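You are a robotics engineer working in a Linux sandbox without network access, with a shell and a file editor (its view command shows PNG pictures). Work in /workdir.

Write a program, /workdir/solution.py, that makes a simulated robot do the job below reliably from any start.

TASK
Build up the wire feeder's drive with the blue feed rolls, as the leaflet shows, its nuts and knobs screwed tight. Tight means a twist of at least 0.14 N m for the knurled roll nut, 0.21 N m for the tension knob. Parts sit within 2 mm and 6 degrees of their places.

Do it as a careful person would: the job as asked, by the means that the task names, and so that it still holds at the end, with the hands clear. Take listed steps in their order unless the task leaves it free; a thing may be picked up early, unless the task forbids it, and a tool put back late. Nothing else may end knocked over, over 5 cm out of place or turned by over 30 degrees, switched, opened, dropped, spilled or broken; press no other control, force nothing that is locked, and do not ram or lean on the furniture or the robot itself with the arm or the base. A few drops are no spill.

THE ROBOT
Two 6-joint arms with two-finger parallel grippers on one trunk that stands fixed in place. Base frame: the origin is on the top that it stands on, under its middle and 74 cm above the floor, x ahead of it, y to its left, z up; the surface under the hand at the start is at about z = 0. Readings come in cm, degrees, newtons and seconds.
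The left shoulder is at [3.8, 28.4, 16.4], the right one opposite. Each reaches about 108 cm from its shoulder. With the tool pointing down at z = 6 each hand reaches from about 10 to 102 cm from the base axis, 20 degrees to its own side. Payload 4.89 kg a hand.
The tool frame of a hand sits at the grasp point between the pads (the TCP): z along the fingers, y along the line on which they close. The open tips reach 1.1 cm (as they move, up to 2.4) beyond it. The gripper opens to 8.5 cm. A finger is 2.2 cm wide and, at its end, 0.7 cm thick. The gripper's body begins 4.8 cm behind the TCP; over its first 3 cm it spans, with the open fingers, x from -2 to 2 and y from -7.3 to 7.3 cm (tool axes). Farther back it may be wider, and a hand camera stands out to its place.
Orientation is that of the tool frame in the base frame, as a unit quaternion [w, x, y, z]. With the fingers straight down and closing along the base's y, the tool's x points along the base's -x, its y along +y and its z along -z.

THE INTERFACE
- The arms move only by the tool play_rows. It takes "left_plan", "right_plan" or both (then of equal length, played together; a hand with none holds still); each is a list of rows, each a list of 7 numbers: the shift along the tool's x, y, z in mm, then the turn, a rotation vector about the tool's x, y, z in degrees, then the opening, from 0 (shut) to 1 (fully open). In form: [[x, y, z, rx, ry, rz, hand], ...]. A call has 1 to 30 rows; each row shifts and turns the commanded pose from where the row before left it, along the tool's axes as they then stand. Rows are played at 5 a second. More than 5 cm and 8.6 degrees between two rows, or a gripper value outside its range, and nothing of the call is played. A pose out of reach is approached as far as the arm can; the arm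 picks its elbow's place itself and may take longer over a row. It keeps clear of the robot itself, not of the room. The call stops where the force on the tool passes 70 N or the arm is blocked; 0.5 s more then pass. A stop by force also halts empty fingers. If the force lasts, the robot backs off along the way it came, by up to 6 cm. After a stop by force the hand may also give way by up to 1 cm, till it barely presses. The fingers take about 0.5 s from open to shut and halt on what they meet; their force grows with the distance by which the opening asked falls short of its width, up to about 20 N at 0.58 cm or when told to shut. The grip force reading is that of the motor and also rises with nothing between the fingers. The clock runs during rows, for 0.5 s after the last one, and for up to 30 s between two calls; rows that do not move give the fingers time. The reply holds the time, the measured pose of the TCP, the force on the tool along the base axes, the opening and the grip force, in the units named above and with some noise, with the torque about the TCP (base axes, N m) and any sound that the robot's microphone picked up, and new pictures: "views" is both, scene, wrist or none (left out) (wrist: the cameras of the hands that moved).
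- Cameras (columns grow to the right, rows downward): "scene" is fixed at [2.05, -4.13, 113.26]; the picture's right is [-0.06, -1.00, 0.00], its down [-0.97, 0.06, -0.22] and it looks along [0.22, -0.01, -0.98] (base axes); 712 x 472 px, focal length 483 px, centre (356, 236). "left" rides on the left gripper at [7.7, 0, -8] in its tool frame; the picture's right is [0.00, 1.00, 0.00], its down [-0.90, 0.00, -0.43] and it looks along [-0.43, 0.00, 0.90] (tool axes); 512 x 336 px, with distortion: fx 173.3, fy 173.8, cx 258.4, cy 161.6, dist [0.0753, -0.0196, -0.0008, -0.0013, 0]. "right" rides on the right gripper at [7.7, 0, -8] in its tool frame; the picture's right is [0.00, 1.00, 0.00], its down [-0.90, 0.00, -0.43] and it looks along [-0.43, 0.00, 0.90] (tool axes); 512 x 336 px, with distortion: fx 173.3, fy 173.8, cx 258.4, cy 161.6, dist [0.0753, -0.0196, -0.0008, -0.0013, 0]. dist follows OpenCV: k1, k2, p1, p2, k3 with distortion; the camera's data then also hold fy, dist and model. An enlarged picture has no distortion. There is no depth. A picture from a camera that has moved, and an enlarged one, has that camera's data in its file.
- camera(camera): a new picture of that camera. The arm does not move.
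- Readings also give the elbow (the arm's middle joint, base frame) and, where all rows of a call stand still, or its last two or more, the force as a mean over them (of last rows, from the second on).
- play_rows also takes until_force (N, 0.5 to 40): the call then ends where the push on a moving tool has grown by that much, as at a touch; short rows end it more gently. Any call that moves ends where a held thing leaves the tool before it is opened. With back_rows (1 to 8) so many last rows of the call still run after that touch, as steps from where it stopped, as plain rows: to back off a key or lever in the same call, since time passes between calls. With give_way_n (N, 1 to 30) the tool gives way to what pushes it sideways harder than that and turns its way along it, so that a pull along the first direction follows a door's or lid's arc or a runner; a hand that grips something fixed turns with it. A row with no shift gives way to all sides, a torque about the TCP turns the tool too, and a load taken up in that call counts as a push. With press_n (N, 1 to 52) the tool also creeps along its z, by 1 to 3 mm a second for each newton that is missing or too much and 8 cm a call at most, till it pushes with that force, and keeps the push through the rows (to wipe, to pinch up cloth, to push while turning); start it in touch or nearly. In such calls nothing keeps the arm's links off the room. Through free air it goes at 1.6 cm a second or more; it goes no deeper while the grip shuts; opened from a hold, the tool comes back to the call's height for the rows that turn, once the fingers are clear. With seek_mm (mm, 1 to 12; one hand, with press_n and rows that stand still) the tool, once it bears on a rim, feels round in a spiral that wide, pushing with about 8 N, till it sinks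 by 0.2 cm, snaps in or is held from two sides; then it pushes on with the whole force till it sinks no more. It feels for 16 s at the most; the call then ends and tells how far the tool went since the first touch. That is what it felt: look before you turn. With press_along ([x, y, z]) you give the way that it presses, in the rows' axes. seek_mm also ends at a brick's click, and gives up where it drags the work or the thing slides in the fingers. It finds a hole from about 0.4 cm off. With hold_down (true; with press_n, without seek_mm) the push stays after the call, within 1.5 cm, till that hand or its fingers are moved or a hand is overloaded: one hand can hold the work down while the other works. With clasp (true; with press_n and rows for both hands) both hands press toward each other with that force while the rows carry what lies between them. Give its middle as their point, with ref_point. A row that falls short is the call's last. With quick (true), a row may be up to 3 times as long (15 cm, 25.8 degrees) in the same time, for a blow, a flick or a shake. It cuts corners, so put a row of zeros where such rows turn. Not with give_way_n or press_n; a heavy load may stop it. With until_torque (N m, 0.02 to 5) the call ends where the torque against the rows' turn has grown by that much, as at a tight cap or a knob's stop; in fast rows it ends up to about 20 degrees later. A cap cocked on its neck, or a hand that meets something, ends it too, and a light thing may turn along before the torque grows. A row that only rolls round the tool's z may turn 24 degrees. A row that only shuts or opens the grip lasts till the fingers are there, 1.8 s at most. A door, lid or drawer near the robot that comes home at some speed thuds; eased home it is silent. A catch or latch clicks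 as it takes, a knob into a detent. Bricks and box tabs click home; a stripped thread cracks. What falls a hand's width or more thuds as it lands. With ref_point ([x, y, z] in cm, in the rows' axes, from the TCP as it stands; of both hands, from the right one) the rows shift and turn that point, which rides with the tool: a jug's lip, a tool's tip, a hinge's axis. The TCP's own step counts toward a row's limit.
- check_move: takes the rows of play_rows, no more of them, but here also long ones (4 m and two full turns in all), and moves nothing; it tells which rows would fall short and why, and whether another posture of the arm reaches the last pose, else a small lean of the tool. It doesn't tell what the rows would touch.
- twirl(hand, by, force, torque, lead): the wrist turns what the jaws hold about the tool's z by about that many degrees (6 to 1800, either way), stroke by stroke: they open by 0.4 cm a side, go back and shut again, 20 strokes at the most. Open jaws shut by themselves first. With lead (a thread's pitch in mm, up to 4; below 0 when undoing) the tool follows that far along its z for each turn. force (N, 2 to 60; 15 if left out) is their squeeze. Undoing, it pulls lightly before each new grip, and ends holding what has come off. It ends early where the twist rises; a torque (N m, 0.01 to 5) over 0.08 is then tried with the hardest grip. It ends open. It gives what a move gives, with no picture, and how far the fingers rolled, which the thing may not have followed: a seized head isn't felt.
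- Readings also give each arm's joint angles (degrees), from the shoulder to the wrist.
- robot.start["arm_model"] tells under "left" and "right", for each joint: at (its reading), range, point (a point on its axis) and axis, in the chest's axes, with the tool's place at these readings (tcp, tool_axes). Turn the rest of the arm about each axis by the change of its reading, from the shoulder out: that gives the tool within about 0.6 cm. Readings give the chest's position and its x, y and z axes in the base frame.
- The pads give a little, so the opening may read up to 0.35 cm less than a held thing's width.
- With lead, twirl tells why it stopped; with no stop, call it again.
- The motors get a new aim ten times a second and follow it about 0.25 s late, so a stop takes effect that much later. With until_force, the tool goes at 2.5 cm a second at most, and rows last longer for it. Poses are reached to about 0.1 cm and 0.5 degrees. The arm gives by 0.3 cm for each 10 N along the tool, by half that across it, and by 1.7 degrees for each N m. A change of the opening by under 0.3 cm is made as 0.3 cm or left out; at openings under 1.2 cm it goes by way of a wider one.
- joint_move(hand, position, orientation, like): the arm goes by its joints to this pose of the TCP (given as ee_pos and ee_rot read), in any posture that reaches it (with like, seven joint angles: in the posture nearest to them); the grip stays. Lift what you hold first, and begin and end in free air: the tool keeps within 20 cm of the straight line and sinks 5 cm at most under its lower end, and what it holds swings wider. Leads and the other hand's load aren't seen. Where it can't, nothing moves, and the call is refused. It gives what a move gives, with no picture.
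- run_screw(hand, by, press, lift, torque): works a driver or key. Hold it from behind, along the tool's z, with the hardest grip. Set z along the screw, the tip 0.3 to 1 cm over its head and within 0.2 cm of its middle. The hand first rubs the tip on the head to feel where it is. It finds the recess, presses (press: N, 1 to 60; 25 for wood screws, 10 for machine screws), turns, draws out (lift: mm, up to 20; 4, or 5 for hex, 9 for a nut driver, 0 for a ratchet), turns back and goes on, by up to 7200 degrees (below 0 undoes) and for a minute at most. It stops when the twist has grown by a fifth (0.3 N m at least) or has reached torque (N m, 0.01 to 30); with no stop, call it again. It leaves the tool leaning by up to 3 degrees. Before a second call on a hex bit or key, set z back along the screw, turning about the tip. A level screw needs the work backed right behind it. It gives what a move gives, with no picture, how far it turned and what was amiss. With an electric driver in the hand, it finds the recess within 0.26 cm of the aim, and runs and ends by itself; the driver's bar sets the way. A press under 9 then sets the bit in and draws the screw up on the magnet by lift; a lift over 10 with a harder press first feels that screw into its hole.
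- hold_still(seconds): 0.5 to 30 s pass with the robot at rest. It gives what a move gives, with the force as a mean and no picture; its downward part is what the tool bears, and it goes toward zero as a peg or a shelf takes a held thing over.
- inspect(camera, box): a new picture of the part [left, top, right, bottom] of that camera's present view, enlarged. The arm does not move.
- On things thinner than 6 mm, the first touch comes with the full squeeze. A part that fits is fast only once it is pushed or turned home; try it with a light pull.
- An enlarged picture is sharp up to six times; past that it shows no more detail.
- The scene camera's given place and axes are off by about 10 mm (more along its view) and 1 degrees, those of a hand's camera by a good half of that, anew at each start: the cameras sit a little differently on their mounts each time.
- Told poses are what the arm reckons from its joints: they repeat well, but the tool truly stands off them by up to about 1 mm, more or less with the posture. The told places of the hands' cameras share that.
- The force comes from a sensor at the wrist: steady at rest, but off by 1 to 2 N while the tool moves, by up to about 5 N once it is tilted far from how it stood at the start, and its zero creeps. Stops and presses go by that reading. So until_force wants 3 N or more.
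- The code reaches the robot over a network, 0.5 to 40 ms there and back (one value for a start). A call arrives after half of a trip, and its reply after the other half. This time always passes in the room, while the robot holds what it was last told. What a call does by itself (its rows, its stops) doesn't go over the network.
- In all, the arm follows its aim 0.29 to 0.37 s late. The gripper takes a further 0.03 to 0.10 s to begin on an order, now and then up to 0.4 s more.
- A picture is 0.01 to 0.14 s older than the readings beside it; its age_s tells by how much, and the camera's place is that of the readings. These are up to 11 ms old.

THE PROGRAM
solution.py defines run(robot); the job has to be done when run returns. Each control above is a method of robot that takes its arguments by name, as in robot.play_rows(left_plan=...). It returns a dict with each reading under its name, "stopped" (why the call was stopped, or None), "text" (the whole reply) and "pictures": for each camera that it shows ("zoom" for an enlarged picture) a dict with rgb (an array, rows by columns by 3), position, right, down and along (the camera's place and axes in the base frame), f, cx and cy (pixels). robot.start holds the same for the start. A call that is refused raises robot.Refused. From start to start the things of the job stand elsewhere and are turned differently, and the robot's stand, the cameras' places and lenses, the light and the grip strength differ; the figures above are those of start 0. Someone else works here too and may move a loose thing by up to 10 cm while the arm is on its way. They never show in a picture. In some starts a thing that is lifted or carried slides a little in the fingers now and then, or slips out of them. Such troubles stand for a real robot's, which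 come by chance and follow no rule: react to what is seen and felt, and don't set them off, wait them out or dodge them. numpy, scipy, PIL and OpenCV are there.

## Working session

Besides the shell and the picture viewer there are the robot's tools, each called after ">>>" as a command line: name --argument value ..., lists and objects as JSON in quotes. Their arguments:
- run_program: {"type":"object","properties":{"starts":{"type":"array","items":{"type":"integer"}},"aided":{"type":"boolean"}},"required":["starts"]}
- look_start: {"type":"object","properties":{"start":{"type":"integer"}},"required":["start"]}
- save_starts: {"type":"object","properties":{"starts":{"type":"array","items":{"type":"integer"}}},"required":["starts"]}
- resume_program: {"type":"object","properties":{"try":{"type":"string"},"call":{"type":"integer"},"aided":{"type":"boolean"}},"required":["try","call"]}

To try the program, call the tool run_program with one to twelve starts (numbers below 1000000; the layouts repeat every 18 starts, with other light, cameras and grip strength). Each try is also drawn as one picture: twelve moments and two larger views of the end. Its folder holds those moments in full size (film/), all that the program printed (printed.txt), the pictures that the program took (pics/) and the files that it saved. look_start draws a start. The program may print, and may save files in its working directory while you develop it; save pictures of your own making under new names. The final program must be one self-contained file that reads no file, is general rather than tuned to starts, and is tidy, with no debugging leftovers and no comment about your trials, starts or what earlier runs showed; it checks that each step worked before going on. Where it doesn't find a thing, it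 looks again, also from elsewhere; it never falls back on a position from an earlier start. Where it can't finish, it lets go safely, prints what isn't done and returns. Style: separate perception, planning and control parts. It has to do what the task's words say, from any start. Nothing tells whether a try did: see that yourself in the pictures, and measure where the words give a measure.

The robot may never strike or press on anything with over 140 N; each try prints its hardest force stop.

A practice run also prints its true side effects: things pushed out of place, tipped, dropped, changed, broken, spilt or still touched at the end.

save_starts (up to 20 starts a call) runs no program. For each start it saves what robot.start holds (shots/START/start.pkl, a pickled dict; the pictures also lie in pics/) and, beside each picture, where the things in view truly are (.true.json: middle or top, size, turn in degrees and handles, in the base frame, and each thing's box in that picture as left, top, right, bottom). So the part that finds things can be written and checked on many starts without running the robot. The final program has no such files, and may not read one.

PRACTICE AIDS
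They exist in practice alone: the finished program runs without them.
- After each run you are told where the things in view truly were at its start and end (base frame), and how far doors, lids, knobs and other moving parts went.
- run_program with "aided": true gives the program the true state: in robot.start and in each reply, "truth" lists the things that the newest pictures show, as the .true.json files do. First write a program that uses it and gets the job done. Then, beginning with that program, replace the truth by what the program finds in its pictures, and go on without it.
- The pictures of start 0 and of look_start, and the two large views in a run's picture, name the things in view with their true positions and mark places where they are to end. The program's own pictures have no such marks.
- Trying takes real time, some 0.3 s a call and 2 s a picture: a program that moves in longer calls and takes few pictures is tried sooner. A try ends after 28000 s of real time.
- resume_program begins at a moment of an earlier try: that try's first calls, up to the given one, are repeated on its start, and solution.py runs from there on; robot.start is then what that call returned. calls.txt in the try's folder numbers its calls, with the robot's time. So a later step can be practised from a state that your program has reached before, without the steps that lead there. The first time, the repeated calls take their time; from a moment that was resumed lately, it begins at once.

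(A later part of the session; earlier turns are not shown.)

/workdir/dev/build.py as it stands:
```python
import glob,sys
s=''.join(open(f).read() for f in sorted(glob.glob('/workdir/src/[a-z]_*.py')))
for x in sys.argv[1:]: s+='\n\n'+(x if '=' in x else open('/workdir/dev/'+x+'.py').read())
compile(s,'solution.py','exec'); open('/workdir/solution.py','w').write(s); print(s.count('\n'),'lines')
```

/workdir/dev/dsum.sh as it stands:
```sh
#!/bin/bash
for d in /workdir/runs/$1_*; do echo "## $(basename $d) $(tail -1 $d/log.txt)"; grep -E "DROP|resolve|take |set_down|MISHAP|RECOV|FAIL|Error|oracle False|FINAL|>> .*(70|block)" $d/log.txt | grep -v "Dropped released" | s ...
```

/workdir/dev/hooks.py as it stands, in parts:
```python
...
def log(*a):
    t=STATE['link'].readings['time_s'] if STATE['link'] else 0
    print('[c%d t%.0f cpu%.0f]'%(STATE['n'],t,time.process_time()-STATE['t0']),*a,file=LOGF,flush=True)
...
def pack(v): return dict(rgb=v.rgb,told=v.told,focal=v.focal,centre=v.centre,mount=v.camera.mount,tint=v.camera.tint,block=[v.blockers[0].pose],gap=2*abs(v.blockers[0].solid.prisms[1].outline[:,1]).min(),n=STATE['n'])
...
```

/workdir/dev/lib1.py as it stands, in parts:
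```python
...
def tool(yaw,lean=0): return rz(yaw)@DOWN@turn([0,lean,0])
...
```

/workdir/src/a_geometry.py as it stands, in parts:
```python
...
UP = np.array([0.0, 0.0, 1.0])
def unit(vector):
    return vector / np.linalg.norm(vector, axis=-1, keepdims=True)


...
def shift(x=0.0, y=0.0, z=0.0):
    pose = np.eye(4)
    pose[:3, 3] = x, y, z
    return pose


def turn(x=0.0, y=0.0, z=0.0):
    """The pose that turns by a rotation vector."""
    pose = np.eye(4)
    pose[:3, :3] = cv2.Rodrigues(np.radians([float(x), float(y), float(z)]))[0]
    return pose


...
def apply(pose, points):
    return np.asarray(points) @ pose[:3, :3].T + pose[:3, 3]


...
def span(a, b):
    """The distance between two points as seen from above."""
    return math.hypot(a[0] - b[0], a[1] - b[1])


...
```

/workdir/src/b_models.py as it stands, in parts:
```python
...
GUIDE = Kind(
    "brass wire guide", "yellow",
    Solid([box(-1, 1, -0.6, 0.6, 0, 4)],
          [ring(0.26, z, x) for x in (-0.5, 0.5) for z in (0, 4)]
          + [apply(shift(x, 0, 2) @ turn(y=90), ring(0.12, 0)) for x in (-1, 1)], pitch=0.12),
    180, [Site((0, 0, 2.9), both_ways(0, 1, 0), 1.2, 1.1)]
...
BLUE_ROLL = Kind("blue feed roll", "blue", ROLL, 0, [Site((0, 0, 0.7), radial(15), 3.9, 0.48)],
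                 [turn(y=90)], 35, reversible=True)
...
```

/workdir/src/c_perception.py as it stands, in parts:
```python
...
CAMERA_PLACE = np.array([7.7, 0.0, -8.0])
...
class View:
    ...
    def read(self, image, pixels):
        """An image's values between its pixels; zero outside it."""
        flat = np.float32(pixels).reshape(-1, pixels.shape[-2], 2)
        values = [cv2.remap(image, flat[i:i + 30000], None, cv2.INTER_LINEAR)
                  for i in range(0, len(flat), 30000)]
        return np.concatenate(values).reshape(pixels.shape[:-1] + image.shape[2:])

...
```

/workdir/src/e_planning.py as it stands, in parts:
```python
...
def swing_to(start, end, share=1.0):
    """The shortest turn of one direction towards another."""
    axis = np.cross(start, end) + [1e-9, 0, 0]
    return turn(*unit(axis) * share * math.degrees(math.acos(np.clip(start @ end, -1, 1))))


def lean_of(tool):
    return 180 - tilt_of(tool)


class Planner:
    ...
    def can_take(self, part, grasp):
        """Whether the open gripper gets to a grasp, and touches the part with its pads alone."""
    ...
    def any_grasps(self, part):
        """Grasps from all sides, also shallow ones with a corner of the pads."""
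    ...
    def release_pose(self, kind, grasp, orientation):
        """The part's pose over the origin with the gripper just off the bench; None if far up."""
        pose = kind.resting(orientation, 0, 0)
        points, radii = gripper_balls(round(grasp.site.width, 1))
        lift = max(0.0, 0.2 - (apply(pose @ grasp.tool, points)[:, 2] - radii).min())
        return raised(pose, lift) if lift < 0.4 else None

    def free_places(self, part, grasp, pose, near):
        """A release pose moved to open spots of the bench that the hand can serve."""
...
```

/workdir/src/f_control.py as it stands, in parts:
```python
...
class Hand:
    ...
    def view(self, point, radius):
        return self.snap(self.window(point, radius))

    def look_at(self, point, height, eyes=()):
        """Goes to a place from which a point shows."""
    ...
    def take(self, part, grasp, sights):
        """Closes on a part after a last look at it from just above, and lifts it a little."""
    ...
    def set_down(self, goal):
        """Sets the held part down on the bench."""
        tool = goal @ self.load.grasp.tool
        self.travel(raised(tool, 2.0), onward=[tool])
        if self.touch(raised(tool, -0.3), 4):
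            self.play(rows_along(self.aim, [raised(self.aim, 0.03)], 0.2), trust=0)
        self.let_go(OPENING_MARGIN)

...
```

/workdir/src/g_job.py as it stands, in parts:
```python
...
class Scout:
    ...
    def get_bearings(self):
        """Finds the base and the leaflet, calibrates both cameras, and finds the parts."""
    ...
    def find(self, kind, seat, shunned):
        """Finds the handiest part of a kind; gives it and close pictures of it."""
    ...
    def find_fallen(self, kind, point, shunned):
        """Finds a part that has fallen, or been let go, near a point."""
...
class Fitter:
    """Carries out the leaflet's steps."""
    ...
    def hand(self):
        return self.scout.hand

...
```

>>> run_program --starts '[14,15,16]' --aided true

```text
start 14: the program ran to its end; ended at 3635 s after 2603 calls; force stops 0; side effects: none; picture: runs/029_start14/film.png
truly, at the start (base frame, cm): drive pinion middle [41.1, 34.7, 1.2], turned -106.0 degrees; brass wire guide middle [43.2, -13.7, 2.0], turned -39.0 degrees; carrier gear middle [14.2, -0.1, 1.3], turned -156.0 degrees; blue feed roll middle [12.6, 29.7, 0.7], turned 88.0 degrees; pressure arm middle [34.9, 14.0, 1.5], turned 161.0 degrees; carrier gear middle [37.4, -42.3, 1.3], turned -99.0 degrees; blue feed roll middle [15.9, -10.2, 0.7], turned -14.0 degrees; knurled roll nut middle [52.6, 25.6, 0.9], turned -53.0 degrees; tension knob middle [13.6, 19.8, 1.3], turned -166.0 degrees; knurled roll nut middle [25.8, -19.8, 0.9], turned -140.0 degrees; tension knob middle [9.7, -27.1, 1.3], turned 13.0 degrees; feeder leaflet middle [59.1, -5.7, 13.3], turned -86.0 degrees; red feed roll middle [33.5, 22.5, 0.7], turned -90.0 degrees
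truly, at the end (base frame, cm): 
drive pinion: released
drive pinion: the drive pinion is no longer where it was
carrier gear: released
carrier gear: the carrier gear is no longer where it was
carrier gear: no clear path
carrier gear: released
carrier gear: the carrier gear is no longer where it was
brass wire guide: released
blue feed roll: released
blue feed roll: released
knurled roll nut: released
knurled roll nut: released
pressure arm: released
pressure arm: released
tension knob: released
tension knob: released
The drive is built up.

start 15: the program ran to its end; ended at 508 s after 1733 calls; force stops 0; side effects: none; picture: runs/029_start15/film.png
truly, at the start (base frame, cm): drive pinion middle [16.4, -11.5, 1.2], turned 142.0 degrees; brass wire guide middle [20.9, -33.5, 2.0], turned -112.0 degrees; carrier gear middle [34.9, 36.9, 1.3], turned 5.0 degrees; blue feed roll middle [16.0, 9.4, 0.7], turned 83.0 degrees; pressure arm middle [38.5, 19.5, 1.5], turned -116.0 degrees; carrier gear middle [27.4, -38.7, 1.3], turned 132.0 degrees; blue feed roll middle [18.8, -22.2, 0.7], turned -4.0 degrees; pressure arm middle [48.3, -28.9, 1.5], turned -163.0 degrees; tension knob middle [9.6, 18.8, 1.3], turned 1.0 degrees; knurled roll nut middle [19.3, -28.0, 0.9], turned 156.0 degrees; tension knob middle [29.5, -13.9, 1.3], turned -43.0 degrees; feeder leaflet middle [56.9, -1.0, 13.3], turned -100.0 degrees; red feed roll middle [33.5, -27.5, 0.7], turned -90.0 degrees; red feed roll middle [33.5, 27.5, 0.7], turned -90.0 degrees
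truly, at the end (base frame, cm): drive pinion middle [27.0, -22.0, 1.2], turned 90.0 degrees; brass wire guide middle [20.9, -33.5, 2.0], turned -112.0 degrees; carrier gear middle [47.5, 43.5, 1.3], turned -77.0 degrees; blue feed roll middle [16.0, 9.4, 0.7], turned 83.0 degrees; pressure arm middle [38.5, 19.5, 1.5], turned -116.0 degrees; carrier gear middle [27.4, -38.7, 1.3], turned 132.0 degrees; blue feed roll middle [18.8, -22.2, 0.7], turned -4.0 degrees; pressure arm middle [48.3, -28.9, 1.5], turned -163.0 degrees; knurled roll nut middle [20.0, 43.2, 0.9], turned -38.0 degrees; tension knob middle [9.6, 18.8, 1.3], turned 1.0 degrees; knurled roll nut middle [19.3, -28.0, 0.9], turned 156.0 degrees; tension knob middle [29.5, -13.9, 1.3], turned -43.0 degrees; red feed roll middle [33.5, 27.5, 0.7], turned -90.0 degrees; feeder leaflet middle [56.9, -1.0, 13.3], turned -100.0 degrees
l: no clear path
blue feed roll: no clear path
blue feed roll: no clear path
blue feed roll: no clear path
blue feed roll: no clear path
blue feed roll: no clear path
blue feed roll: no clear path
blue feed roll: no clear path
blue feed roll: no clear path
blue feed roll: no clear path
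blue feed roll: no clear path
knurled roll nut: no place to look from
knurled roll nut: no clear path
knurled roll nut: no clear path
knurled roll nut: no clear path
knurled roll nut: no clear path
knurled roll nut: no clear path
knurled roll nut: no clear path
knurled roll nut: no clear path
knurled roll nut: no clear path
knurled roll nut: no clear path
knurled roll nut: no clear path
knurled roll nut: no clear path
knurled roll nut: no place to look from
knurled roll nut: no clear path
knurled roll nut: no clear path
knurled roll nut: no clear path
knurled roll nut: no clear path
knurled roll nut: no clear path
knurled roll nut: no clear path
knurled roll nut: no clear path
knurled roll nut: no clear path
knurled roll nut: no clear path
knurled roll nut: no clear path
knurled roll nut: no clear path
pressure arm: no place to look from
pressure arm: no clear path
pressure arm: no clear path
pressure arm: no clear path
pressure arm: no clear path
pressure arm: no clear path
pressure arm: no clear path
pressure arm: no clear path
pressure arm: no clear path
pressure arm: no clear path
pressure arm: no clear path
pressure arm: no clear path
pressure arm: no place to look from
pressure arm: no clear path
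pressure arm: no clear path
pressure arm: no clear path
pressure arm: no clear path
pressure arm: no clear path
pressure arm: no clear path
pressure arm: no clear path
pressure arm: no clear path
pressure arm: no clear path
pressure arm: no clear path
pressure arm: no clear path
tension knob: no place to look from
tension knob: no clear path
tension knob: no clear path
tension knob: no clear path
tension knob: no clear path
tension knob: no clear path
tension knob: no clear path
tension knob: no clear path
tension knob: no clear path
tension knob: no clear path
tension knob: no clear path
tension knob: no clear path
tension knob: no place to look from
tension knob: no clear path
tension knob: no clear path
tension knob: no clear path
tension knob: no clear path
tension knob: no clear path
tension knob: no clear path
tension knob: no clear path
tension knob: no clear path
tension knob: no clear path
tension knob: no clear path
tension knob: no clear path
The drive is built up.

start 16: the program ran to its end; ended at 3811 s after 2546 calls; force stops 0; side effects: none; picture: runs/029_start16/film.png
truly, at the start (base frame, cm): drive pinion middle [35.4, 23.3, 1.2], turned 101.0 degrees; brass wire guide middle [55.7, -28.8, 2.0], turned -97.0 degrees; carrier gear middle [13.0, 9.4, 1.3], turned 50.0 degrees; blue feed roll middle [25.8, 44.8, 0.7], turned 179.0 degrees; pressure arm middle [53.3, 27.0, 1.5], turned -51.0 degrees; carrier gear middle [27.0, -46.2, 1.3], turned -167.0 degrees; blue feed roll middle [11.1, -15.7, 0.7], turned -108.0 degrees; pressure arm middle [16.0, -24.6, 1.5], turned 134.0 degrees; knurled roll nut middle [24.8, 36.7, 0.9], turned 46.0 degrees; tension knob middle [16.7, 28.8, 1.3], turned -12.0 degrees; knurled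 roll nut middle [19.5, -38.1, 0.9], turned 85.0 degrees; tension knob middle [33.3, -37.7, 1.3], turned -78.0 degrees; feeder leaflet middle [54.4, -1.2, 13.3], turned -82.0 degrees; red feed roll middle [28.5, 27.5, 0.7], turned -90.0 degrees
truly, at the end (base frame, cm): 
drive pinion: released
drive pinion: the drive pinion is no longer where it was
carrier gear: released
carrier gear: released
carrier gear: the carrier gear is no longer where it was
brass wire guide: released
blue feed roll: released
blue feed roll: the blue feed roll left the fingers
knurled roll nut: released
knurled roll nut: released
pressure arm: released
pressure arm: released
tension knob: released
tension knob: released
The drive is built up.
```

```bash
cd /workdir && dev/dsum.sh 029 | cut -c1-900 | grep -v "NoWay no clear path" | head -90; grep -n -B14 -A6 -m1 "no place to look" runs/029_start15/log.txt | cut -c1-230
```

```text
## 029_start14 [c2603 t3635 cpu1089] END
take t0 lean 55 site 0 cost 15; 
c140 DROP drive pinion at [36.   37.99  6.95] -> ([37.3, 39.9, 1.5], 123); res 0.34 [37.28 39.94  1.48] tilt 123 | true d[-0.02  0.04 -0.02] tilt 123; take t123 lean 54 site 2 cost 17; take t123 lean 43 site 2 cost 17; take t123 lean 56 site 2 cost 34; 
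c163 MISHAP Mishap the drive pinion is no longer where it was [36.71 36.16  5.44] gap 5.28; res 0.38 [37.31 39.9   1.47] tilt 123 | true d[ 0.01 -0.   -0.03] tilt 123; take t123 lean 54 site 2 cost 18; set tilt 35 lean 34; res 0.76 [41.63 40.41  1.19] tilt 0 | true d[-0.07  0.01 -0.01] tilt 0; take t0 lean 0 site 0 cost 0; RECOVERED drive pinion; set tilt 0 lean 0; take t0 lean 54 site 0 cost 29; 
c252 DROP carrier gear at [27.03 19.97  6.11] -> ([26.7, 22.6, 1.6], 130); res 0.34 [25.73 23.24  1.62] tilt 130 | true d[0.03 0.04 0.02] tilt 130; take t130 lean 54 site 1 cost 11; 
c272 MISHAP Mishap the carrier gear is no longer where it was [25.93 19.47  5.44] gap 6.53; res 0.41 [25.74 23.24  1.69] tilt 130 | true d[0.04 0.04 0.09] tilt 130; take t130 lean 54 site 1 cost 12; set tilt 35 lean 41; 
c381 DROP carrier gear at [ 54.01 -39.88   8.39] -> ([48.2, -39.5, 1.3], 0); res 0.73 [ 48.14 -39.44   1.36] tilt 1 | true d[-0.06  0.06  0.06] tilt 0; take t1 lean 1 site 0 cost 0; 
c399 MISHAP Mishap the carrier gear is no longer where it was [ 47.9  -39.53   7.91] gap 3.58; res 0.70 [ 50.18 -34.39   1.31] tilt 1 | true d[-0.02  0.11  0.01] tilt 0; take t1 lean 1 site 0 cost 0; RECOVERED carrier gear; set tilt 0 lean 0; take t0 lean 45 site 6 cost 56; take t0 lean 40 site 6 cost 48; 
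c460 DROP brass wire guide at [ 48.04 -39.98   7.91] -> ([44.8, -34.5, 0.6], 90); res 0.70 [ 44.71 -34.37   0.51] tilt 90 | true d[-0.09  0.13 -0.09] tilt 90; take t90 lean 45 site 2 cost 53; set tilt 0 lean 45; res 0.67 [ 36.02 -24.82   1.97] tilt 1; oracle False; res 0.29 [38.11 -5.24  2.38] tilt 89; oracle False; res 0.22 [5.4  2.28 2.33] tilt 90; oracle False; res 0.30 [54.03 15.53  2.53] tilt 73; oracle False; res 0.37 [37.96 -1.92  2.19] tilt 90; oracle False; res 0.39 [37.42  1.6   1.51] tilt 72; oracle False; res 0.30 [38.13 -7.5   2.38] tilt 90; oracle False; 
c652 FAILURE no brass wire guide was found; take t0 lean 43 site 0 cost 29; 
c676 DROP blue feed roll at [  3.02 -15.92   7.21] -> None; res 0.82 [  9.58 -17.2    0.68] tilt 0; oracle False; res 0.22 [-5.51 -3.94  1.86] tilt 88; oracle False; res 0.12 [5.2  3.05 1.65] tilt 88; oracle False; res 0.56 [37.3  -7.43  0.7 ] tilt 68; oracle False; res 0.22 [53.99 15.99  0.32] tilt 89; oracle False; res 0.61 [36.92 -7.86 -0.37] tilt 77; oracle False; res 0.59 [36.63 -1.67 -0.46] tilt 63; oracle False; res 0.56 [37.12  0.18 -0.65] tilt 82; oracle False; res 0.41 [37.9  -3.54  1.31] tilt 86; oracle False; res 0.33 [37.93 -3.58  2.05] tilt 65; oracle False; 
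c860 FAILURE no blue feed roll was found; take t0 lean 43 site 0 cost 36; 
c887 DROP blue feed roll at [27.01 25.94  6.98] -> None; res 0.64 [27.11 28.02  1.98] tilt 90; oracle False; res 0.12 [5.62 3.48 0.77] tilt 73; oracle False; res 0.36 [37.76 -2.58  1.72] tilt 65; oracle False; res 0.40 [37.74  2.11  1.49] tilt 64; oracle False; res 0.38 [37.78 -2.26  2.03] tilt 90; oracle False; res 0.17 [ 4.48 -0.5   1.95] tilt 90; oracle False; res 0.32 [37.86 -9.17  1.65] tilt 60; oracle False; 
c1062 FAILURE no blue feed roll was found; take t0 lean 54 site 0 cost 29; 
c1086 DROP knurled roll nut at [ 17.98 -18.95   6.17] -> None; res 0.29 [ 27.32 -15.19   6.21] tilt 90; oracle False; res 0.71 [ 23.68 -20.62   0.85] tilt 1; oracle False; res 0.81 [36.59 -8.78 -0.23] tilt 60; oracle False; res 0.17 [5.23 0.43 0.23] tilt 75; oracle False; res 0.75 [36.68 -4.75 -0.32] tilt 65; oracle False; res 0.36 [26.29 27.29  1.16] tilt 90; oracle False; res 0.40 [38.03 -0.12  1.16] tilt 89; oracle False; res 0.31 [38.02 -8.23  2.19] tilt 115; oracle False; 
c1276 FAILURE no knurled roll nut was found; take t0 lean 43 site 0 cost 27; 
c1301 DROP knurled roll nut at [ 17.97 -19.01   6.64] -> None; res 0.16 [ 28.79 -13.2    5.89] tilt 173; oracle False; res 0.68 [ 22.37 -20.14   0.85] tilt 1; oracle False; res 0.29 [37.83 -6.86  0.94] tilt 88; oracle False; res 0.17 [5.1  0.23 0.3 ] tilt 71; oracle False; res 0.37 [26.94 28.03  2.29] tilt 89; oracle False; res 0.26 [57.08 15.8   1.88] tilt 130; oracle False; res 0.23 [ 61.17 -75.75   1.53] tilt 110; oracle False; res 0.39 [38.23 -3.33  2.95] tilt 89; oracle False; res 0.75 [36.73  0.85 -0.45] tilt 120; oracle False; res 0.30 [ 59.09 -75.5    1.61] tilt 92; oracle False; res 0.30 [37.2  -3.94  0.87] tilt 61; oracle False; 
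c1515 FAILURE no knurled roll nut was found; take t0 lean 45 site 1 cost 29; 
c1541 DROP pressure arm at [32.92 38.02  8.2 ] -> None; res 0.66 [35.13 39.22  3.07] tilt 90; oracle False; res 0.13 [27.61 28.54  2.17] tilt 92; oracle False; res 0.17 [5.12 2.47 2.55] tilt 67; oracle False; res 0.67 [35.12 39.22  3.12] tilt 90; oracle False; res 0.26 [38.2  -1.06  2.93] tilt 113; oracle False; res 0.27 [36.88 -3.57  0.95] tilt 103; oracle False; res 0.27 [39.41 -6.78  2.91] tilt 90; oracle False; 
c1739 FAILURE no pressure arm was found; take t0 lean 45 site 2 cost 28; 
c1765 DROP pressure arm at [ 54.03 -49.04   8.66] -> None; res 0.74 [ 55.55 -41.39   1.48] tilt 0; oracle False; res 0.30 [ 70.98 -42.89   0.81] tilt 70; oracle False; res 0.38 [ 73.66 -65.46   2.39] tilt 72; oracle False; res 0.25 [ 33.93 -76.55   0.44] tilt 88; oracle False; res 0.12 [  9.49 -29.63   1.44] tilt 92; oracle False; res 0.41 [ 71.28 -41.31  -0.12] tilt 65; oracle False; res 0.25 [37.58 -9.51  2.36] tilt 114; oracle False; res 0.39 [38.39 -2.72  2.34] tilt 79; oracle False; res 0.23 [56.   17.2   1.44] tilt 74; oracle False; res 0.19 [5.04 0.93 0.76] tilt 68; oracle False; res 0.15 [27.85 28.33  0.35] tilt 56; oracle False; res 0.64 [35.13 39.22  3.12] tilt 90; oracle False; res 0.64 [35.13 39.23  3.12] tilt 90; oracle False; res 0.26 [36.81  0.6   0.68] tilt 106; oracle False; res 0.26 [39.42 -6.54  2.95] tilt 89; oracle False; 
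c2024 FAILURE no pressure arm was found; take t0 lean 40 site 0 cost 0; 
c2050 DROP tension knob at [21.08 17.01  7.03] -> None; res 0.38 [27.93 -1.97 20.4 ] tilt 109; oracle False; res 0.78 [13.62 23.24  1.23] tilt 178; oracle False; res 0.22 [27.25 28.63  0.55] tilt 69; oracle False; res 0.17 [4.62 1.9  2.73] tilt 69; oracle False; res 0.40 [37.37  0.33  2.27] tilt 56; oracle False; res 0.20 [27.61 28.07  0.87] tilt 92; oracle False; res 0.23 [36.23 38.76  1.83] tilt 112; oracle False; res 0.23 [33.69 39.81  1.49] tilt 91; oracle False; res 0.40 [37.24 -7.7   2.62] tilt 96; oracle False; res 0.02 [59.1  60.62  1.8 ] tilt 111; oracle False; res 0.17 [36.4  38.9   2.39] tilt 22; oracle False; res 0.50 [36.6  -1.75  0.4 ] tilt 112; oracle False; res 0.32 [36.9   2.2   1.95] tilt 81; oracle False; 
c2299 FAILURE no tension knob was found; take t0 lean 60 site 0 cost 29; 
c2325 DROP tension knob at [18.03 13.98  5.99] -> None; res 0.33 [28.01 -2.   20.66] tilt 109; oracle False; res 0.58 [19.11 15.82  1.31] tilt 65; oracle False; res 0.24 [26.96 28.42  0.71] tilt 110; oracle False; res 0.19 [35.98 38.07  0.98] tilt 117; oracle False; res 0.19 [ 4.99 -0.12  2.53] tilt 90; oracle False; res 0.38 [36.99 -1.59  1.08] tilt 107; oracle False; res 0.21 [36.14 40.5   1.77] tilt 90; oracle False; res 0.04 [60.7  31.35  0.18] tilt 75; oracle False; res 0.64 [36.81 -3.82 -0.49] tilt 91; oracle False; res 0.32 [36.86 -4.47  1.02] tilt 113; oracle False; res 0.31 [37.71 -8.85  2.5 ] tilt 61; oracle False; res 0.02 [62.24 53.91  2.49] tilt 126; oracle False; 
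c2597 FAILURE no tension knob was found; 
## 029_start15 [c1733 t307 cpu182] END
take t0 lean 55 site 0 cost 15; 
c149 DROP drive pinion at [ 27.02 -28.02   6.43] -> ([24.2, -33.0, 1.2], 0); res 0.78 [ 24.17 -32.98   1.22] tilt 1 | true d[-0.03  0.02  0.02] tilt 0; take t1 lean 1 site 0 cost 0; RECOVERED drive pinion; set tilt 0 lean 0; take t0 lean 54 site 0 cost 29; 
c214 DROP carrier gear at [44.95 47.03  7.02] -> ([45.5, 47.1, 1.3], 180); res 0.75 [45.54 47.1   1.42] tilt 177 | true d[0.04 0.   0.12] tilt 180; take t177 lean 22 site 1 cost 8; set tilt 129 lean 26; res 0.53 [45.03 40.88  1.66] tilt 131 | true d[ 0.03 -0.12  0.06] tilt 131; take t131 lean 54 site 1 cost 9; set tilt 35 lean 42; 
c1249 FAILURE the carrier gear could not be fitted; 
c1275 MISHAP NoWay no place to look from [44.74 42.16  5.48] gap 6.44; 
c1297 FAILURE the carrier gear could not be fitted; 
c1323 MISHAP NoWay no place to look from [44.74 42.16  5.48] gap 6.44; 
c1345 FAILURE the brass wire guide could not be fitted; 
c1371 MISHAP NoWay no place to look from [44.74 42.16  5.48] gap 6.44; 
c1393 FAILURE the blue feed roll could not be fitted; 
c1419 MISHAP NoWay no place to look from [44.74 42.16  5.48] gap 6.44; 
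c1441 FAILURE the blue feed roll could not be fitted; 
c1467 MISHAP NoWay no place to look from [44.74 42.16  5.48] gap 6.44; 
c1489 FAILURE the knurled roll nut could not be fitted; 
c1515 MISHAP NoWay no place to look from [44.74 42.16  5.48] gap 6.44; 
c1537 FAILURE the knurled roll nut could not be fitted; 
c1563 MISHAP NoWay no place to look from [44.74 42.16  5.48] gap 6.44; 
c1585 FAILURE the pressure arm could not be fitted; 
c1611 MISHAP NoWay no place to look from [44.74 42.16  5.48] gap 6.44; 
c1633 FAILURE the pressure arm could not be fitted; 
c1659 MISHAP NoWay no place to look from [44.74 42.16  5.48] gap 6.44; 
c1681 FAILURE the tension knob could not be fitted; 
c1707 MISHAP NoWay no place to look from [44.74 42.16  5.48] gap 6.44; 
c1729 FAILURE the tension knob could not be fitted; 
## 029_start16 [c2546 t3811 cpu1102] END
take t0 lean 45 site 0 cost 15; take t0 lean 43 site 1 cost 23; 
c149 DROP drive pinion at [26.99 20.02  8.2 ] -> ([28.2, 21.1, 1.2], 180); res 0.62 [28.15 21.2   1.26] tilt 177 | true d[-0.05  0.1   0.06] tilt 180; take t177 lean 22 site 2 cost 17; 
c177 MISHAP Mishap the drive pinion is no longer where it was [28.88 23.23  7.39] gap 5.28; res 0.63 [33.79 22.25  1.28] tilt 177 | true d[-0.01  0.15  0.08] tilt 180; take t177 lean 22 site 2 cost 16; set tilt 126 lean 30; res 0.39 [41.95 37.78  1.44] tilt 123 | true d[-0.05  0.08 -0.06] tilt 123; take t123 lean 55 site 2 cost 21; set tilt 35 lean 34; res 0.78 [45.06 41.7   1.18] tilt 1 | true d[-0.04  0.1  -0.02] tilt 0; take t1 lean 1 site 0 cost 0; RECOVERED drive pinion; set tilt 0 lean 0; take t0 lean 43 site 0 cost 36; 
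c296 DROP carrier gear at [24.02 19.99  7.31] -> ([20.4, 14.8, 1.3], 0); res 0.80 [20.36 14.9   1.31] tilt 0 | true d[-0.04  0.1   0.01] tilt 0; take t0 lean 0 site 0 cost 0; RECOVERED carrier gear; set tilt 0 lean 0; take t0 lean 43 site 0 cost 27; 
c366 DROP carrier gear at [39.07 40.99  8.99] -> ([39.1, 41.8, 1.6], 130); res 0.55 [39.06 42.01  1.68] tilt 131 | true d[-0.04  0.21  0.08] tilt 130; take t131 lean 54 site 1 cost 9; 
c385 MISHAP Mishap the carrier gear is no longer where it was [38.94 38.16  5.53] gap 6.53; res 0.47 [39.06 42.02  1.66] tilt 132 | true d[-0.04  0.22  0.06] tilt 130; take t132 lean 54 site 1 cost 9; set tilt 35 lean 43; res 0.79 [38.68 52.48  1.32] tilt 0 | true d[-0.12  0.08  0.02] tilt 0; take t0 lean 0 site 0 cost 0; RECOVERED carrier gear; set tilt 0 lean 0; take t0 lean 45 site 1 cost 20; 
c489 DROP brass wire guide at [ 56.97 -40.     6.17] -> ([62.9, -35.6, 1.0], 90); res 0.82 [ 62.97 -35.44   0.97] tilt 90 | true d[ 0.07  0.16 -0.03] tilt 90; take t90 lean 45 site 1 cost 24; set tilt 180 lean 45; res 0.73 [ 48.06 -42.92   2.  ] tilt 0; oracle False; res 0.60 [31.84 -3.25  0.36] tilt 90; oracle False; res 0.42 [32.04  0.38  0.07] tilt 90; oracle False; res 0.14 [ 5.46 -0.09  1.2 ] tilt 69; oracle False; res 0.50 [32.24  3.74 -0.55] tilt 90; oracle False; res 0.45 [64.69 -1.14  0.32] tilt 16; oracle False; res 0.63 [31.91  9.45  0.6 ] tilt 68; oracle False; res 0.40 [55.61 70.48  1.32] tilt 89; oracle False; 
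c690 FAILURE no brass wire guide was found; take t0 lean 54 site 0 cost 27; take t0 lean 43 site 0 cost 29; 
c720 DROP blue feed roll at [ 36.   -15.95   6.81] -> None; res 0.87 [ 37.36 -18.9    0.7 ] tilt 1; oracle False; res 0.45 [32.13 -3.18  0.29] tilt 61; oracle False; res 0.58 [31.66 -0.56 -0.47] tilt 64; oracle False; res 0.39 [32.86  1.36  1.73] tilt 65; oracle False; res 0.14 [5.15 1.34 2.5 ] tilt 87; oracle False; res 0.37 [32.82  6.64  1.58] tilt 64; oracle False; res 0.46 [33.51  7.33  1.19] tilt 89; oracle False; res 0.45 [64.94 -1.52 -0.44] tilt 83; oracle False; res 0.58 [32.33  3.13 -0.79] tilt 90; oracle False; res 0.31 [53.29 70.6   1.7 ] tilt 88; oracle False; 
c920 FAILURE no blue feed roll was found; take t0 lean 54 site 0 cost 36; 
c941 MISHAP Dropped the blue feed roll left the fingers [ 34.72 -15.13   8.27] gap 0.0; res 0.85 [ 34.9  -14.99   0.72] tilt 0; oracle False; res 0.47 [32.63 -5.43  2.27] tilt 80; oracle False; res 0.55 [32.28 -0.95  0.69] tilt 76; oracle False; res 0.62 [31.63  1.43 -0.5 ] tilt 64; oracle False; res 0.58 [31.63  4.11 -0.54] tilt 64; oracle False; res 0.16 [4.95 0.23 1.74] tilt 67; oracle False; res 0.56 [32.32  3.   -0.75] tilt 90; oracle False; res 0.26 [56.3  70.55  1.73] tilt 89; oracle False; res 0.37 [32.81  7.54  1.61] tilt 63; oracle False; res 0.45 [66.8   1.52  2.02] tilt 78; oracle False; res 0.19 [ 59.89 -72.86   0.35] tilt 90; oracle False; 
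c1152 FAILURE no blue feed roll was found; take t0 lean 43 site 0 cost 29; 
c1179 DROP knurled roll nut at [11.98 20.06  6.85] -> None; res 0.72 [13.69 20.6   0.87] tilt 178; oracle False; res 0.40 [32.96 -0.11  1.12] tilt 89; oracle False; res 0.73 [31.67 -4.73 -0.27] tilt 61; oracle False; res 0.37 [32.96  3.88  1.12] tilt 87; oracle False; res 0.55 [64.48  0.09  1.26] tilt 97; oracle False; res 0.32 [33.01  2.2   1.14] tilt 90; oracle False; res 0.41 [54.75 70.56  1.38] tilt 87; oracle False; 
c1352 FAILURE no knurled roll nut was found; take t0 lean 43 site 0 cost 36; 
c1386 DROP knurled roll nut at [ 39.04 -42.88   8.15] -> None; res 0.64 [ 47.13 -49.43   0.91] tilt 1; oracle False; res 0.26 [ 37.03 -69.34   0.52] tilt 93; oracle False; res 0.31 [ 34.24 -77.48   1.96] tilt 125; oracle False; res 0.72 [31.65 -2.98 -0.31] tilt 61; oracle False; res 0.63 [31.62  1.86 -0.22] tilt 55; oracle False; res 0.19 [4.87 0.14 1.08] tilt 128; oracle False; res 0.71 [13.68 20.59  0.86] tilt 178; oracle False; res 0.51 [32.79 -1.79  2.98] tilt 76; oracle False; res 0.72 [31.67  3.83 -0.23] tilt 61; oracle False; res 0.55 [64.63 -0.9   1.24] tilt 97; oracle False; res 0.57 [32.19  9.19 -0.42] tilt 92; oracle False; res 0.32 [ -9.84 -22.71  -0.93] tilt 118; oracle False; res 0.28 [55.27 70.81  0.05] tilt 90; oracle False; 
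c1611 FAILURE no knurled roll nut was found; take t0 lean 40 site 1 cost 44; 
c1635 DROP pressure arm at [38.91 43.99  7.87] -> None; res 0.36 [37.08 50.4   1.51] tilt 1; oracle False; res 0.77 [34.   51.89  1.49] tilt 1; oracle False; res 0.21 [-12.27  56.41  -0.53] tilt 90; oracle False; res 0.25 [32.31  3.49  0.14] tilt 92; oracle False; res 0.42 [31.87 -0.88 -0.69] tilt 91; oracle False; res 0.12 [ 4.96 -0.97  3.1 ] tilt 90; oracle False; res 0.33 [32.13 -4.26  1.93] tilt 61; oracle False; res 0.30 [54.5  71.47  3.02] tilt 87; oracle False; res 0.29 [31.8   2.88  0.11] tilt 92; oracle False; res 0.35 [34.5   6.83 -0.03] tilt 85; oracle False; res 0.58 [65.22 -0.07  2.32] tilt 97; oracle False; 
c1840 FAILURE no pressure arm was found; take t0 lean 40 site 2 cost 36; 
c1864 DROP pressure arm at [ 30.01 -22.05   8.04] -> None; res 0.81 [ 34.48 -21.72   1.49] tilt 0; oracle False; res 0.62 [31.06 -5.38 -1.93] tilt 99; oracle False; res 0.47 [31.42  0.33  0.13] tilt 100; oracle False; res 0.23 [32.95  2.56  2.33] tilt 110; oracle False; res 0.24 [32.    5.32  3.16] tilt 90; oracle False; res 0.13 [4.98 1.38 1.46] tilt 107; oracle False; res 0.21 [54.2  71.39  2.79] tilt 91; oracle False; res 0.37 [34.45  8.87  0.38] tilt 91; oracle False; res 0.59 [66.14 -1.62  1.18] tilt 79; oracle False; res 0.18 [ 58.38 -71.25   2.42] tilt 108; oracle False; 
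c2071 FAILURE no pressure arm was found; take t0 lean 40 site 0 cost 0; 
c2097 DROP tension knob at [11.99 19.98  8.68] -> None; res 0.60 [ 2.09 14.81  1.34] tilt 90; oracle False; res 0.15 [4.99 0.51 2.04] tilt 89; oracle False; res 0.53 [31.75  6.43  0.05] tilt 91; oracle False; res 0.63 [31.74 -0.8   0.65] tilt 94; oracle False; res 0.30 [32.88  1.53  0.02] tilt 89; oracle False; res 0.33 [33.38 -3.27  3.09] tilt 108; oracle False; res 0.32 [33.36 -6.46  3.13] tilt 109; oracle False; res 0.29 [54.31 69.87  1.48] tilt 87; oracle False; res 0.47 [32.95  8.01 -0.77] tilt 89; oracle False; res 0.44 [66.23 -0.53  1.98] tilt 101; oracle False; 
c2309 FAILURE no tension knob was found; take t0 lean 43 site 1 cost 29; 
c2338 DROP tension knob at [ 45.   -49.07   6.98] -> None; res 0.62 [ 45.78 -54.97   1.49] tilt 88; oracle False; res 0.37 [33.39 -3.05  3.07] tilt 106; oracle False; res 0.35 [31.89  2.26  1.97] tilt 91; oracle False; res 0.16 [5.05 0.35 0.19] tilt 49; oracle False; res 0.60 [ 2.07 14.82  1.4 ] tilt 90; oracle False; res 0.39 [33.09 -3.11  1.71] tilt 107; oracle False; res 0.40 [31.89  6.25  2.04] tilt 92; oracle False; res 0.39 [67.43 -0.99  1.81] tilt 101; oracle False; res 0.20 [53.8  69.87  1.25] tilt 91; oracle False; 
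c2540 FAILURE no tension knob was found; 
1082-[c1262 t307 cpu123]   check: left hand would fall short: row 1 (row 1: the arm would meet the robot's body; short by 0.4 cm and 0.0 degrees; another posture of the arm reaches the last pose)
1083-[c1263 t307 cpu124]   check: left hand would fall short: row 1, 2, 3, 4, 5, 6, 7, 8, 9, 10, 11, 12 (row 1: the arm would meet the robot's body; short by 0.4 cm and 0.0 degrees; another posture of the
1084-[c1264 t307 cpu124]   check: left hand would fall short: row 1 (row 1: the arm would meet the robot's body; short by 0.4 cm and 0.0 degrees; another posture of the arm reaches the last pose)
1085-[c1265 t307 cpu124]   check: left hand would fall short: row 1, 2, 3, 4, 5, 6, 7, 8, 9, 10 (row 1: the arm would meet the robot's body; short by 0.4 cm and 0.0 degrees; another posture of the arm rea
1086-[c1266 t307 cpu124]   check: left hand would fall short: row 1 (row 1: the arm would meet the robot's body; short by 0.4 cm and 0.0 degrees; another posture of the arm reaches the last pose)
1087-[c1267 t307 cpu125]   check: left hand would fall short: row 1, 2, 3, 4, 5, 6, 7, 8, 9, 10, 11 (row 1: the arm would meet the robot's body; short by 0.4 cm and 0.0 degrees; another posture of the arm
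1088-[c1268 t307 cpu125]   check: left hand would fall short: row 1 (row 1: the arm would meet the robot's body; short by 0.4 cm and 0.0 degrees; another posture of the arm reaches the last pose)
1089-[c1269 t307 cpu125]   check: left hand would fall short: row 1, 2, 3, 4, 5, 6, 7, 8, 9, 10, 11 (row 1: the arm would meet the robot's body; short by 0.4 cm and 0.0 degrees; another posture of the arm
1090-[c1270 t307 cpu126]   check: left hand would fall short: row 1 (row 1: the arm would meet the robot's body; short by 0.4 cm and 0.0 degrees; another posture of the arm reaches the last pose)
1091-[c1271 t307 cpu126]   check: left hand would fall short: row 1, 2, 3, 4, 5, 6, 7, 8, 9, 10, 11 (row 1: the arm would meet the robot's body; short by 0.4 cm and 0.0 degrees; another posture of the arm
1092-[c1272 t307 cpu126]   check: left hand would fall short: row 1 (row 1: the arm would meet the robot's body; short by 0.4 cm and 0.0 degrees; another posture of the arm reaches the last pose)
1093-[c1273 t307 cpu127]   check: left hand would fall short: row 1, 2, 3, 4, 5, 6, 7, 8, 9, 10, 11, 12, 13 (row 1: the arm would meet the robot's body; short by 0.4 cm and 0.0 degrees; another posture of
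1094-[c1274 t307 cpu127]   check: left hand would fall short: row 1 (row 1: the arm would meet the robot's body; short by 0.4 cm and 0.0 degrees; another posture of the arm reaches the last pose)
1095-[c1275 t307 cpu127]   check: left hand would fall short: row 1, 2, 3, 4, 5, 6, 7, 8, 9, 10 (row 1: the arm would meet the robot's body; short by 0.4 cm and 0.0 degrees; another posture of the arm rea
1096:[c1275 t307 cpu127] MISHAP NoWay no place to look from [44.74 42.16  5.48] gap 6.44
1097-[c1275 t307 cpu127] use right
1098-[c1276 t307 cpu127]   check: left hand would fall short: row 1 (row 1: the arm would meet the robot's body; short by 0.4 cm and 0.0 degrees; another posture of the arm reaches the last pose)
1099-[c1277 t307 cpu128]   check: left hand would fall short: row 1, 2, 3, 4, 5, 6 (row 1: the arm would meet the robot's body; short by 0.4 cm and 0.0 degrees; another posture of the arm reaches the last
1100-[c1277 t307 cpu128] MISHAP NoWay no clear path [44.74 42.16  5.48] gap 6.44
1101-[c1277 t307 cpu128] use right
1102-[c1278 t307 cpu128]   check: left hand would fall short: row 1 (row 1: the arm would meet the robot's body; short by 0.4 cm and 0.0 degrees; another posture of the arm reaches the last pose)
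```

```bash
cd /workdir
cat > dev/flip.py <<'EOF'

def _work(s):
    sc=s.scout; sc.get_bearings(); R=s.hand.link.robot
    def tr(kind):
        r=R.camera(camera='scene'); T=r.get('truth'); log('TRUTH',type(T).__name__,T and len(T),[(t['centre'],t['tilt'],t['yaw']) for t in T or [] if t['name']==kind.name])
    for kind in (BLUE_ROLL,GUIDE):
        part,sights=sc.find(kind,np.array([29,0,5.]),[]); h=s.hand; P=h.planner; real=part.pose
        def shots(p,tag):
            h.look_at(p.middle,8); DUMP.append(('face',tag,kind.name,pack(h.view(p.middle,2.2)),p.pose))
            h.look_at(p.middle,8,[apply(h.pose,CAMERA_PLACE)]); DUMP.append(('face',tag,kind.name,pack(h.view(p.middle,2.2)),p.pose))
        shots(part,'top')
        for stage,want in enumerate((0,-1,0,1)):
            done=False
            G=sorted(P.any_grasps(part),key=lambda g:g.cost+abs(lean_of(part.pose@g.tool)-45))
            for g in G:
                if lean_of(part.pose@g.tool)<38: continue
                back=-g.tool[:3,2]
                ups=[np.array([0,0,want*1.])] if want else [np.r_[unit(back[:2]+1e-9),0]] if kind.round else [np.array(u,float) for u in ([1,0,0],[-1,0,0])]
                up=max(ups,key=lambda u:u@back)
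                if up@back<.55 or not P.can_take(part,g): continue
                pose=P.release_pose(kind,g,swing_to(up,UP))
                if pose is None: continue
                try: h.take(part,g,sights)
                except NoWay: continue
                for goal in P.free_places(part,g,pose,h.aim):
                    if span(goal@g.tool@[0,0,-24,1],h.arm.base)<33: continue
                    try: h.set_down(goal); done=True; break
                    except NoWay: pass
                break
            log('stage',stage,done); 
            part,sights=sc.find_fallen(kind,apply(goal,kind.solid.middle)*[1,1,0],[]); h=s.hand; P=h.planner
            if part.pose[:3,2]@goal[:3,2]<0: part.pose=part.pose@shift(z=kind.height)@turn(x=180)
            shots(part,'stage%d'%stage); tr(kind)
Fitter.work=_work
final=lambda r:None
EOF
python3 dev/build.py hooks flip
```

```text
2201 lines
```

>>> run_program --starts '[17]' --aided true

```text
start 17: the program ran to its end; ended at 142 s after 132 calls; force stops 0; side effects: none; picture: runs/030_start17/film.png
truly, at the start (base frame, cm): drive pinion middle [27.1, 16.4, 1.2], turned 12.0 degrees; brass wire guide middle [36.9, -30.7, 2.0], turned 49.0 degrees; blue feed roll middle [41.4, -4.8, 0.7], turned -143.0 degrees; pressure arm middle [42.4, 21.2, 1.5], turned 62.0 degrees; blue feed roll middle [41.7, -24.6, 0.7], turned -60.0 degrees; pressure arm middle [16.1, -18.9, 1.5], turned -51.0 degrees; knurled roll nut middle [56.0, 13.8, 0.9], turned 136.0 degrees; tension knob middle [35.0, 26.5, 1.3], turned -115.0 degrees; tension knob middle [45.0, -39.1, 1.3], turned 113.0 degrees; feeder leaflet middle [59.0, -12.9, 13.3], turned -83.0 degrees; red feed roll middle [33.5, 17.5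, 0.7], turned -90.0 degrees; red feed roll middle [33.5, -37.5, 0.7], turned -90.0 degrees
truly, at the end (base frame, cm): drive pinion middle [27.1, 16.4, 1.2], turned 12.0 degrees; carrier gear middle [24.8, 29.8, 1.3], turned -124.0 degrees; blue feed roll middle [41.4, -4.8, 0.7], turned -143.0 degrees; pressure arm middle [42.4, 21.2, 1.5], turned 62.0 degrees; blue feed roll middle [41.7, -24.6, 0.7], turned -60.0 degrees; pressure arm middle [16.1, -18.9, 1.5], turned -51.0 degrees; knurled roll nut middle [56.0, 13.8, 0.9], turned 136.0 degrees; tension knob middle [35.0, 26.5, 1.3], turned -115.0 degrees; tension knob middle [45.0, -39.1, 1.3], turned 113.0 degrees; red feed roll middle [33.5, 17.5, 0.7], turned -90.0 degrees; feeder leaflet middle [59.0, -12.9, 13.3], turned -83.0 degrees
Traceback (most recent call last):
  File "solution.py", line 2160, in run
    try: _run(Proxy(robot))
         ~~~~^^^^^^^^^^^^^^
  File "solution.py", line 2058, in run
    fitter.work()
    ~~~~~~~~~~~^^
  File "solution.py", line 2197, in _work
    part,sights=sc.find_fallen(kind,apply(goal,kind.solid.middle)*[1,1,0],[]); h=s.hand; P=h.planner
                                          ^^^^
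UnboundLocalError: cannot access local variable 'goal' where it is not associated with a value
```

```bash
cd /workdir && sed -i 's/for kind in (BLUE_ROLL,GUIDE)/for kind in (GUIDE,)/' dev/flip.py && python3 dev/build.py hooks flip
```

```text
2201 lines
```

>>> run_program --starts '[17]' --aided true

```text
start 17: the program ran to its end; ended at 140 s after 136 calls; force stops 0; side effects: none; picture: runs/031_start17/film.png
truly, at the start (base frame, cm): drive pinion middle [27.1, 16.4, 1.2], turned 12.0 degrees; brass wire guide middle [36.9, -30.7, 2.0], turned 49.0 degrees; blue feed roll middle [41.4, -4.8, 0.7], turned -143.0 degrees; pressure arm middle [42.4, 21.2, 1.5], turned 62.0 degrees; blue feed roll middle [41.7, -24.6, 0.7], turned -60.0 degrees; pressure arm middle [16.1, -18.9, 1.5], turned -51.0 degrees; knurled roll nut middle [56.0, 13.8, 0.9], turned 136.0 degrees; tension knob middle [35.0, 26.5, 1.3], turned -115.0 degrees; tension knob middle [45.0, -39.1, 1.3], turned 113.0 degrees; feeder leaflet middle [59.0, -12.9, 13.3], turned -83.0 degrees; red feed roll middle [33.5, 17.5, 0.7], turned -90.0 degrees; red feed roll middle [33.5, -37.5, 0.7], turned -90.0 degrees
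truly, at the end (base frame, cm): drive pinion middle [27.1, 16.4, 1.2], turned 12.0 degrees; brass wire guide middle [36.9, -30.7, 2.0], turned 49.0 degrees; carrier gear middle [24.8, 29.8, 1.3], turned -124.0 degrees; blue feed roll middle [41.4, -4.8, 0.7], turned -143.0 degrees; pressure arm middle [42.4, 21.2, 1.5], turned 62.0 degrees; blue feed roll middle [41.7, -24.6, 0.7], turned -60.0 degrees; pressure arm middle [16.1, -18.9, 1.5], turned -51.0 degrees; knurled roll nut middle [56.0, 13.8, 0.9], turned 136.0 degrees; tension knob middle [35.0, 26.5, 1.3], turned -115.0 degrees; tension knob middle [45.0, -39.1, 1.3], turned 113.0 degrees; feeder leaflet middle [59.0, -12.9, 13.3], turned -83.0 degrees; red feed roll middle [33.5, 17.5, 0.7], turned -90.0 degrees
Traceback (most recent call last):
  File "solution.py", line 2160, in run
    try: _run(Proxy(robot))
         ~~~~^^^^^^^^^^^^^^
  File "solution.py", line 2058, in run
    fitter.work()
    ~~~~~~~~~~~^^
  File "solution.py", line 2197, in _work
    part,sights=sc.find_fallen(kind,apply(goal,kind.solid.middle)*[1,1,0],[]); h=s.hand; P=h.planner
                                          ^^^^
UnboundLocalError: cannot access local variable 'goal' where it is not associated with a value
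```

```bash
cd /workdir && grep -E "TRUTH|stage|MISHAP|Error" runs/031_start17/log.txt | cut -c1-200
```

```text
[c136 t140 cpu16] stage 0 False
UnboundLocalError: cannot access local variable 'goal' where it is not associated with a value
```

```bash
cd /workdir && tail -22 runs/031_start17/log.txt | cut -c1-200 | head -14; grep -c "take " runs/031_start17/log.txt; grep -E "wall|leaflet" runs/031_start17/log.txt
```

```text
[c111 t123 cpu13]   rec- dark [ 38.18 -10.21] 0.07 drive pinion ('blue feed roll', 6.3, 0) px/cm 30
[c114 t126 cpu13] leaflet [ 59.27 -12.84]
[c114 t126 cpu13] wall 73.0
[c114 t126 cpu13] MAP [('presarm', 16, -19), ('brasguid', 37, -31), ('presarm', 43, 21), ('redroll', 34, 18), ('redroll', 33, -37), ('tensknob', 35, 27), ('tensknob', 45, -39), ('blueroll', 42, -25), 
[c127 t136 cpu14]   rec yellow [ 36.97 -30.63] 0.69 brass wire guide [-0.01 -0.01] px/cm 37
[c128 t136 cpu14]   rec red [ 33.38 -37.47] 0.83 red feed roll [0.02 0.03] px/cm 46
[c129 t136 cpu14]   rec blue [ 41.65 -24.58] 0.77 blue feed roll [0.02 0.01] px/cm 45
[c130 t136 cpu15]   rec- dark [ 38.08 -17.17] 0.20 drive pinion ('blue feed roll', 8.3, 0) px/cm 46
[c136 t140 cpu16] stage 0 False
[c136 t140 cpu16] Traceback (most recent call last):
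  File "solution.py", line 2160, in run
    try: _run(Proxy(robot))
         ~~~~^^^^^^^^^^^^^^
  File "solution.py", line 2058, in run
0
[c18 t21 cpu1] leaflet [ 59.07 -12.29]
[c18 t21 cpu1] wall 73.0
[c114 t126 cpu13] leaflet [ 59.27 -12.84]
[c114 t126 cpu13] wall 73.0
```

>>> run_program --starts '[1]' --aided true

```text
start 1: the program ran to its end; ended at 282 s after 278 calls; force stops 0; side effects: none; picture: runs/032_start1/film.png
truly, at the start (base frame, cm): drive pinion middle [37.0, 44.5, 1.2], turned 77.0 degrees; brass wire guide middle [23.0, -16.6, 2.0], turned 103.0 degrees; blue feed roll middle [41.4, 23.1, 0.7], turned -77.0 degrees; pressure arm middle [43.2, -3.5, 1.5], turned -34.0 degrees; blue feed roll middle [14.1, -25.1, 0.7], turned 76.0 degrees; pressure arm middle [32.7, -25.0, 1.5], turned -96.0 degrees; knurled roll nut middle [20.8, 45.8, 0.9], turned 164.0 degrees; tension knob middle [44.0, 46.3, 1.3], turned 77.0 degrees; knurled roll nut middle [56.8, -12.8, 0.9], turned -73.0 degrees; tension knob middle [50.3, -30.7, 1.3], turned -103.0 degrees; feeder leaflet middle [61.5, 17.2, 13.3], turned -89.0 degrees; red feed roll middle [33.5, 37.5, 0.7], turned -90.0 degrees; red feed roll middle [33.5, -17.5, 0.7], turned -90.0 degrees
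truly, at the end (base frame, cm): drive pinion middle [37.0, 44.5, 1.2], turned 77.0 degrees; brass wire guide middle [18.0, -16.0, 2.0], turned 30.0 degrees; carrier gear middle [19.4, 33.9, 1.3], turned 18.0 degrees; blue feed roll middle [41.4, 23.1, 0.7], turned -77.0 degrees; pressure arm middle [43.2, -3.5, 1.5], turned -34.0 degrees; blue feed roll middle [14.1, -25.1, 0.7], turned 76.0 degrees; pressure arm middle [38.6, -24.0, 1.5], turned -95.0 degrees; knurled roll nut middle [20.8, 45.8, 0.9], turned 164.0 degrees; tension knob middle [44.0, 46.3, 1.3], turned 77.0 degrees; knurled roll nut middle [56.8, -12.8, 0.9], turned -73.0 degrees; tension knob middle [50.3, -30.7, 1.3], turned -103.0 degrees; red feed roll middle [33.5, 37.5, 0.7], turned -90.0 degrees; feeder leaflet middle [61.5, 17.2, 13.3], turned -89.0 degrees
The drive is built up.
```

```bash
cd /workdir && grep -E "TRUTH|stage|MISHAP|Error" runs/032_start1/log.txt | cut -c1-200
```

```text
[c149 t167 cpu16] stage 0 True
[c172 t182 cpu19] TRUTH list 12 [([18.0, -15.9, 1.0], 90, -123.0)]
[c172 t182 cpu19] stage 1 False
[c194 t196 cpu22] TRUTH list 12 [([18.0, -15.9, 1.0], 90, -123.0)]
[c212 t219 cpu23] stage 2 True
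[c235 t234 cpu25] TRUTH list 13 [([18.0, -16.0, 1.0], 90, 170.0)]
[c253 t259 cpu26] stage 3 True
[c275 t276 cpu29] TRUTH list 13 [([18.0, -16.0, 2.0], 0, 30.0)]
```

```bash
cd /workdir && python3 - <<'EOF'
s=open('dev/flip.py').read()
s=s.replace("enumerate((0,-1,0,1))","enumerate((0,-1,0,-1,0,-1,0,1,0,1))")
s=s.replace("                    if span(goal@g.tool","                    if want==0 and abs((goal@g.tool)[:2,2]@unit(goal[:2,3]-h.arm.base[:2]))>.3: continue\n                    if span(goal@g.tool")
open('dev/flip.py','w').write(s)
EOF
python3 dev/build.py hooks flip
```

```text
2202 lines
```

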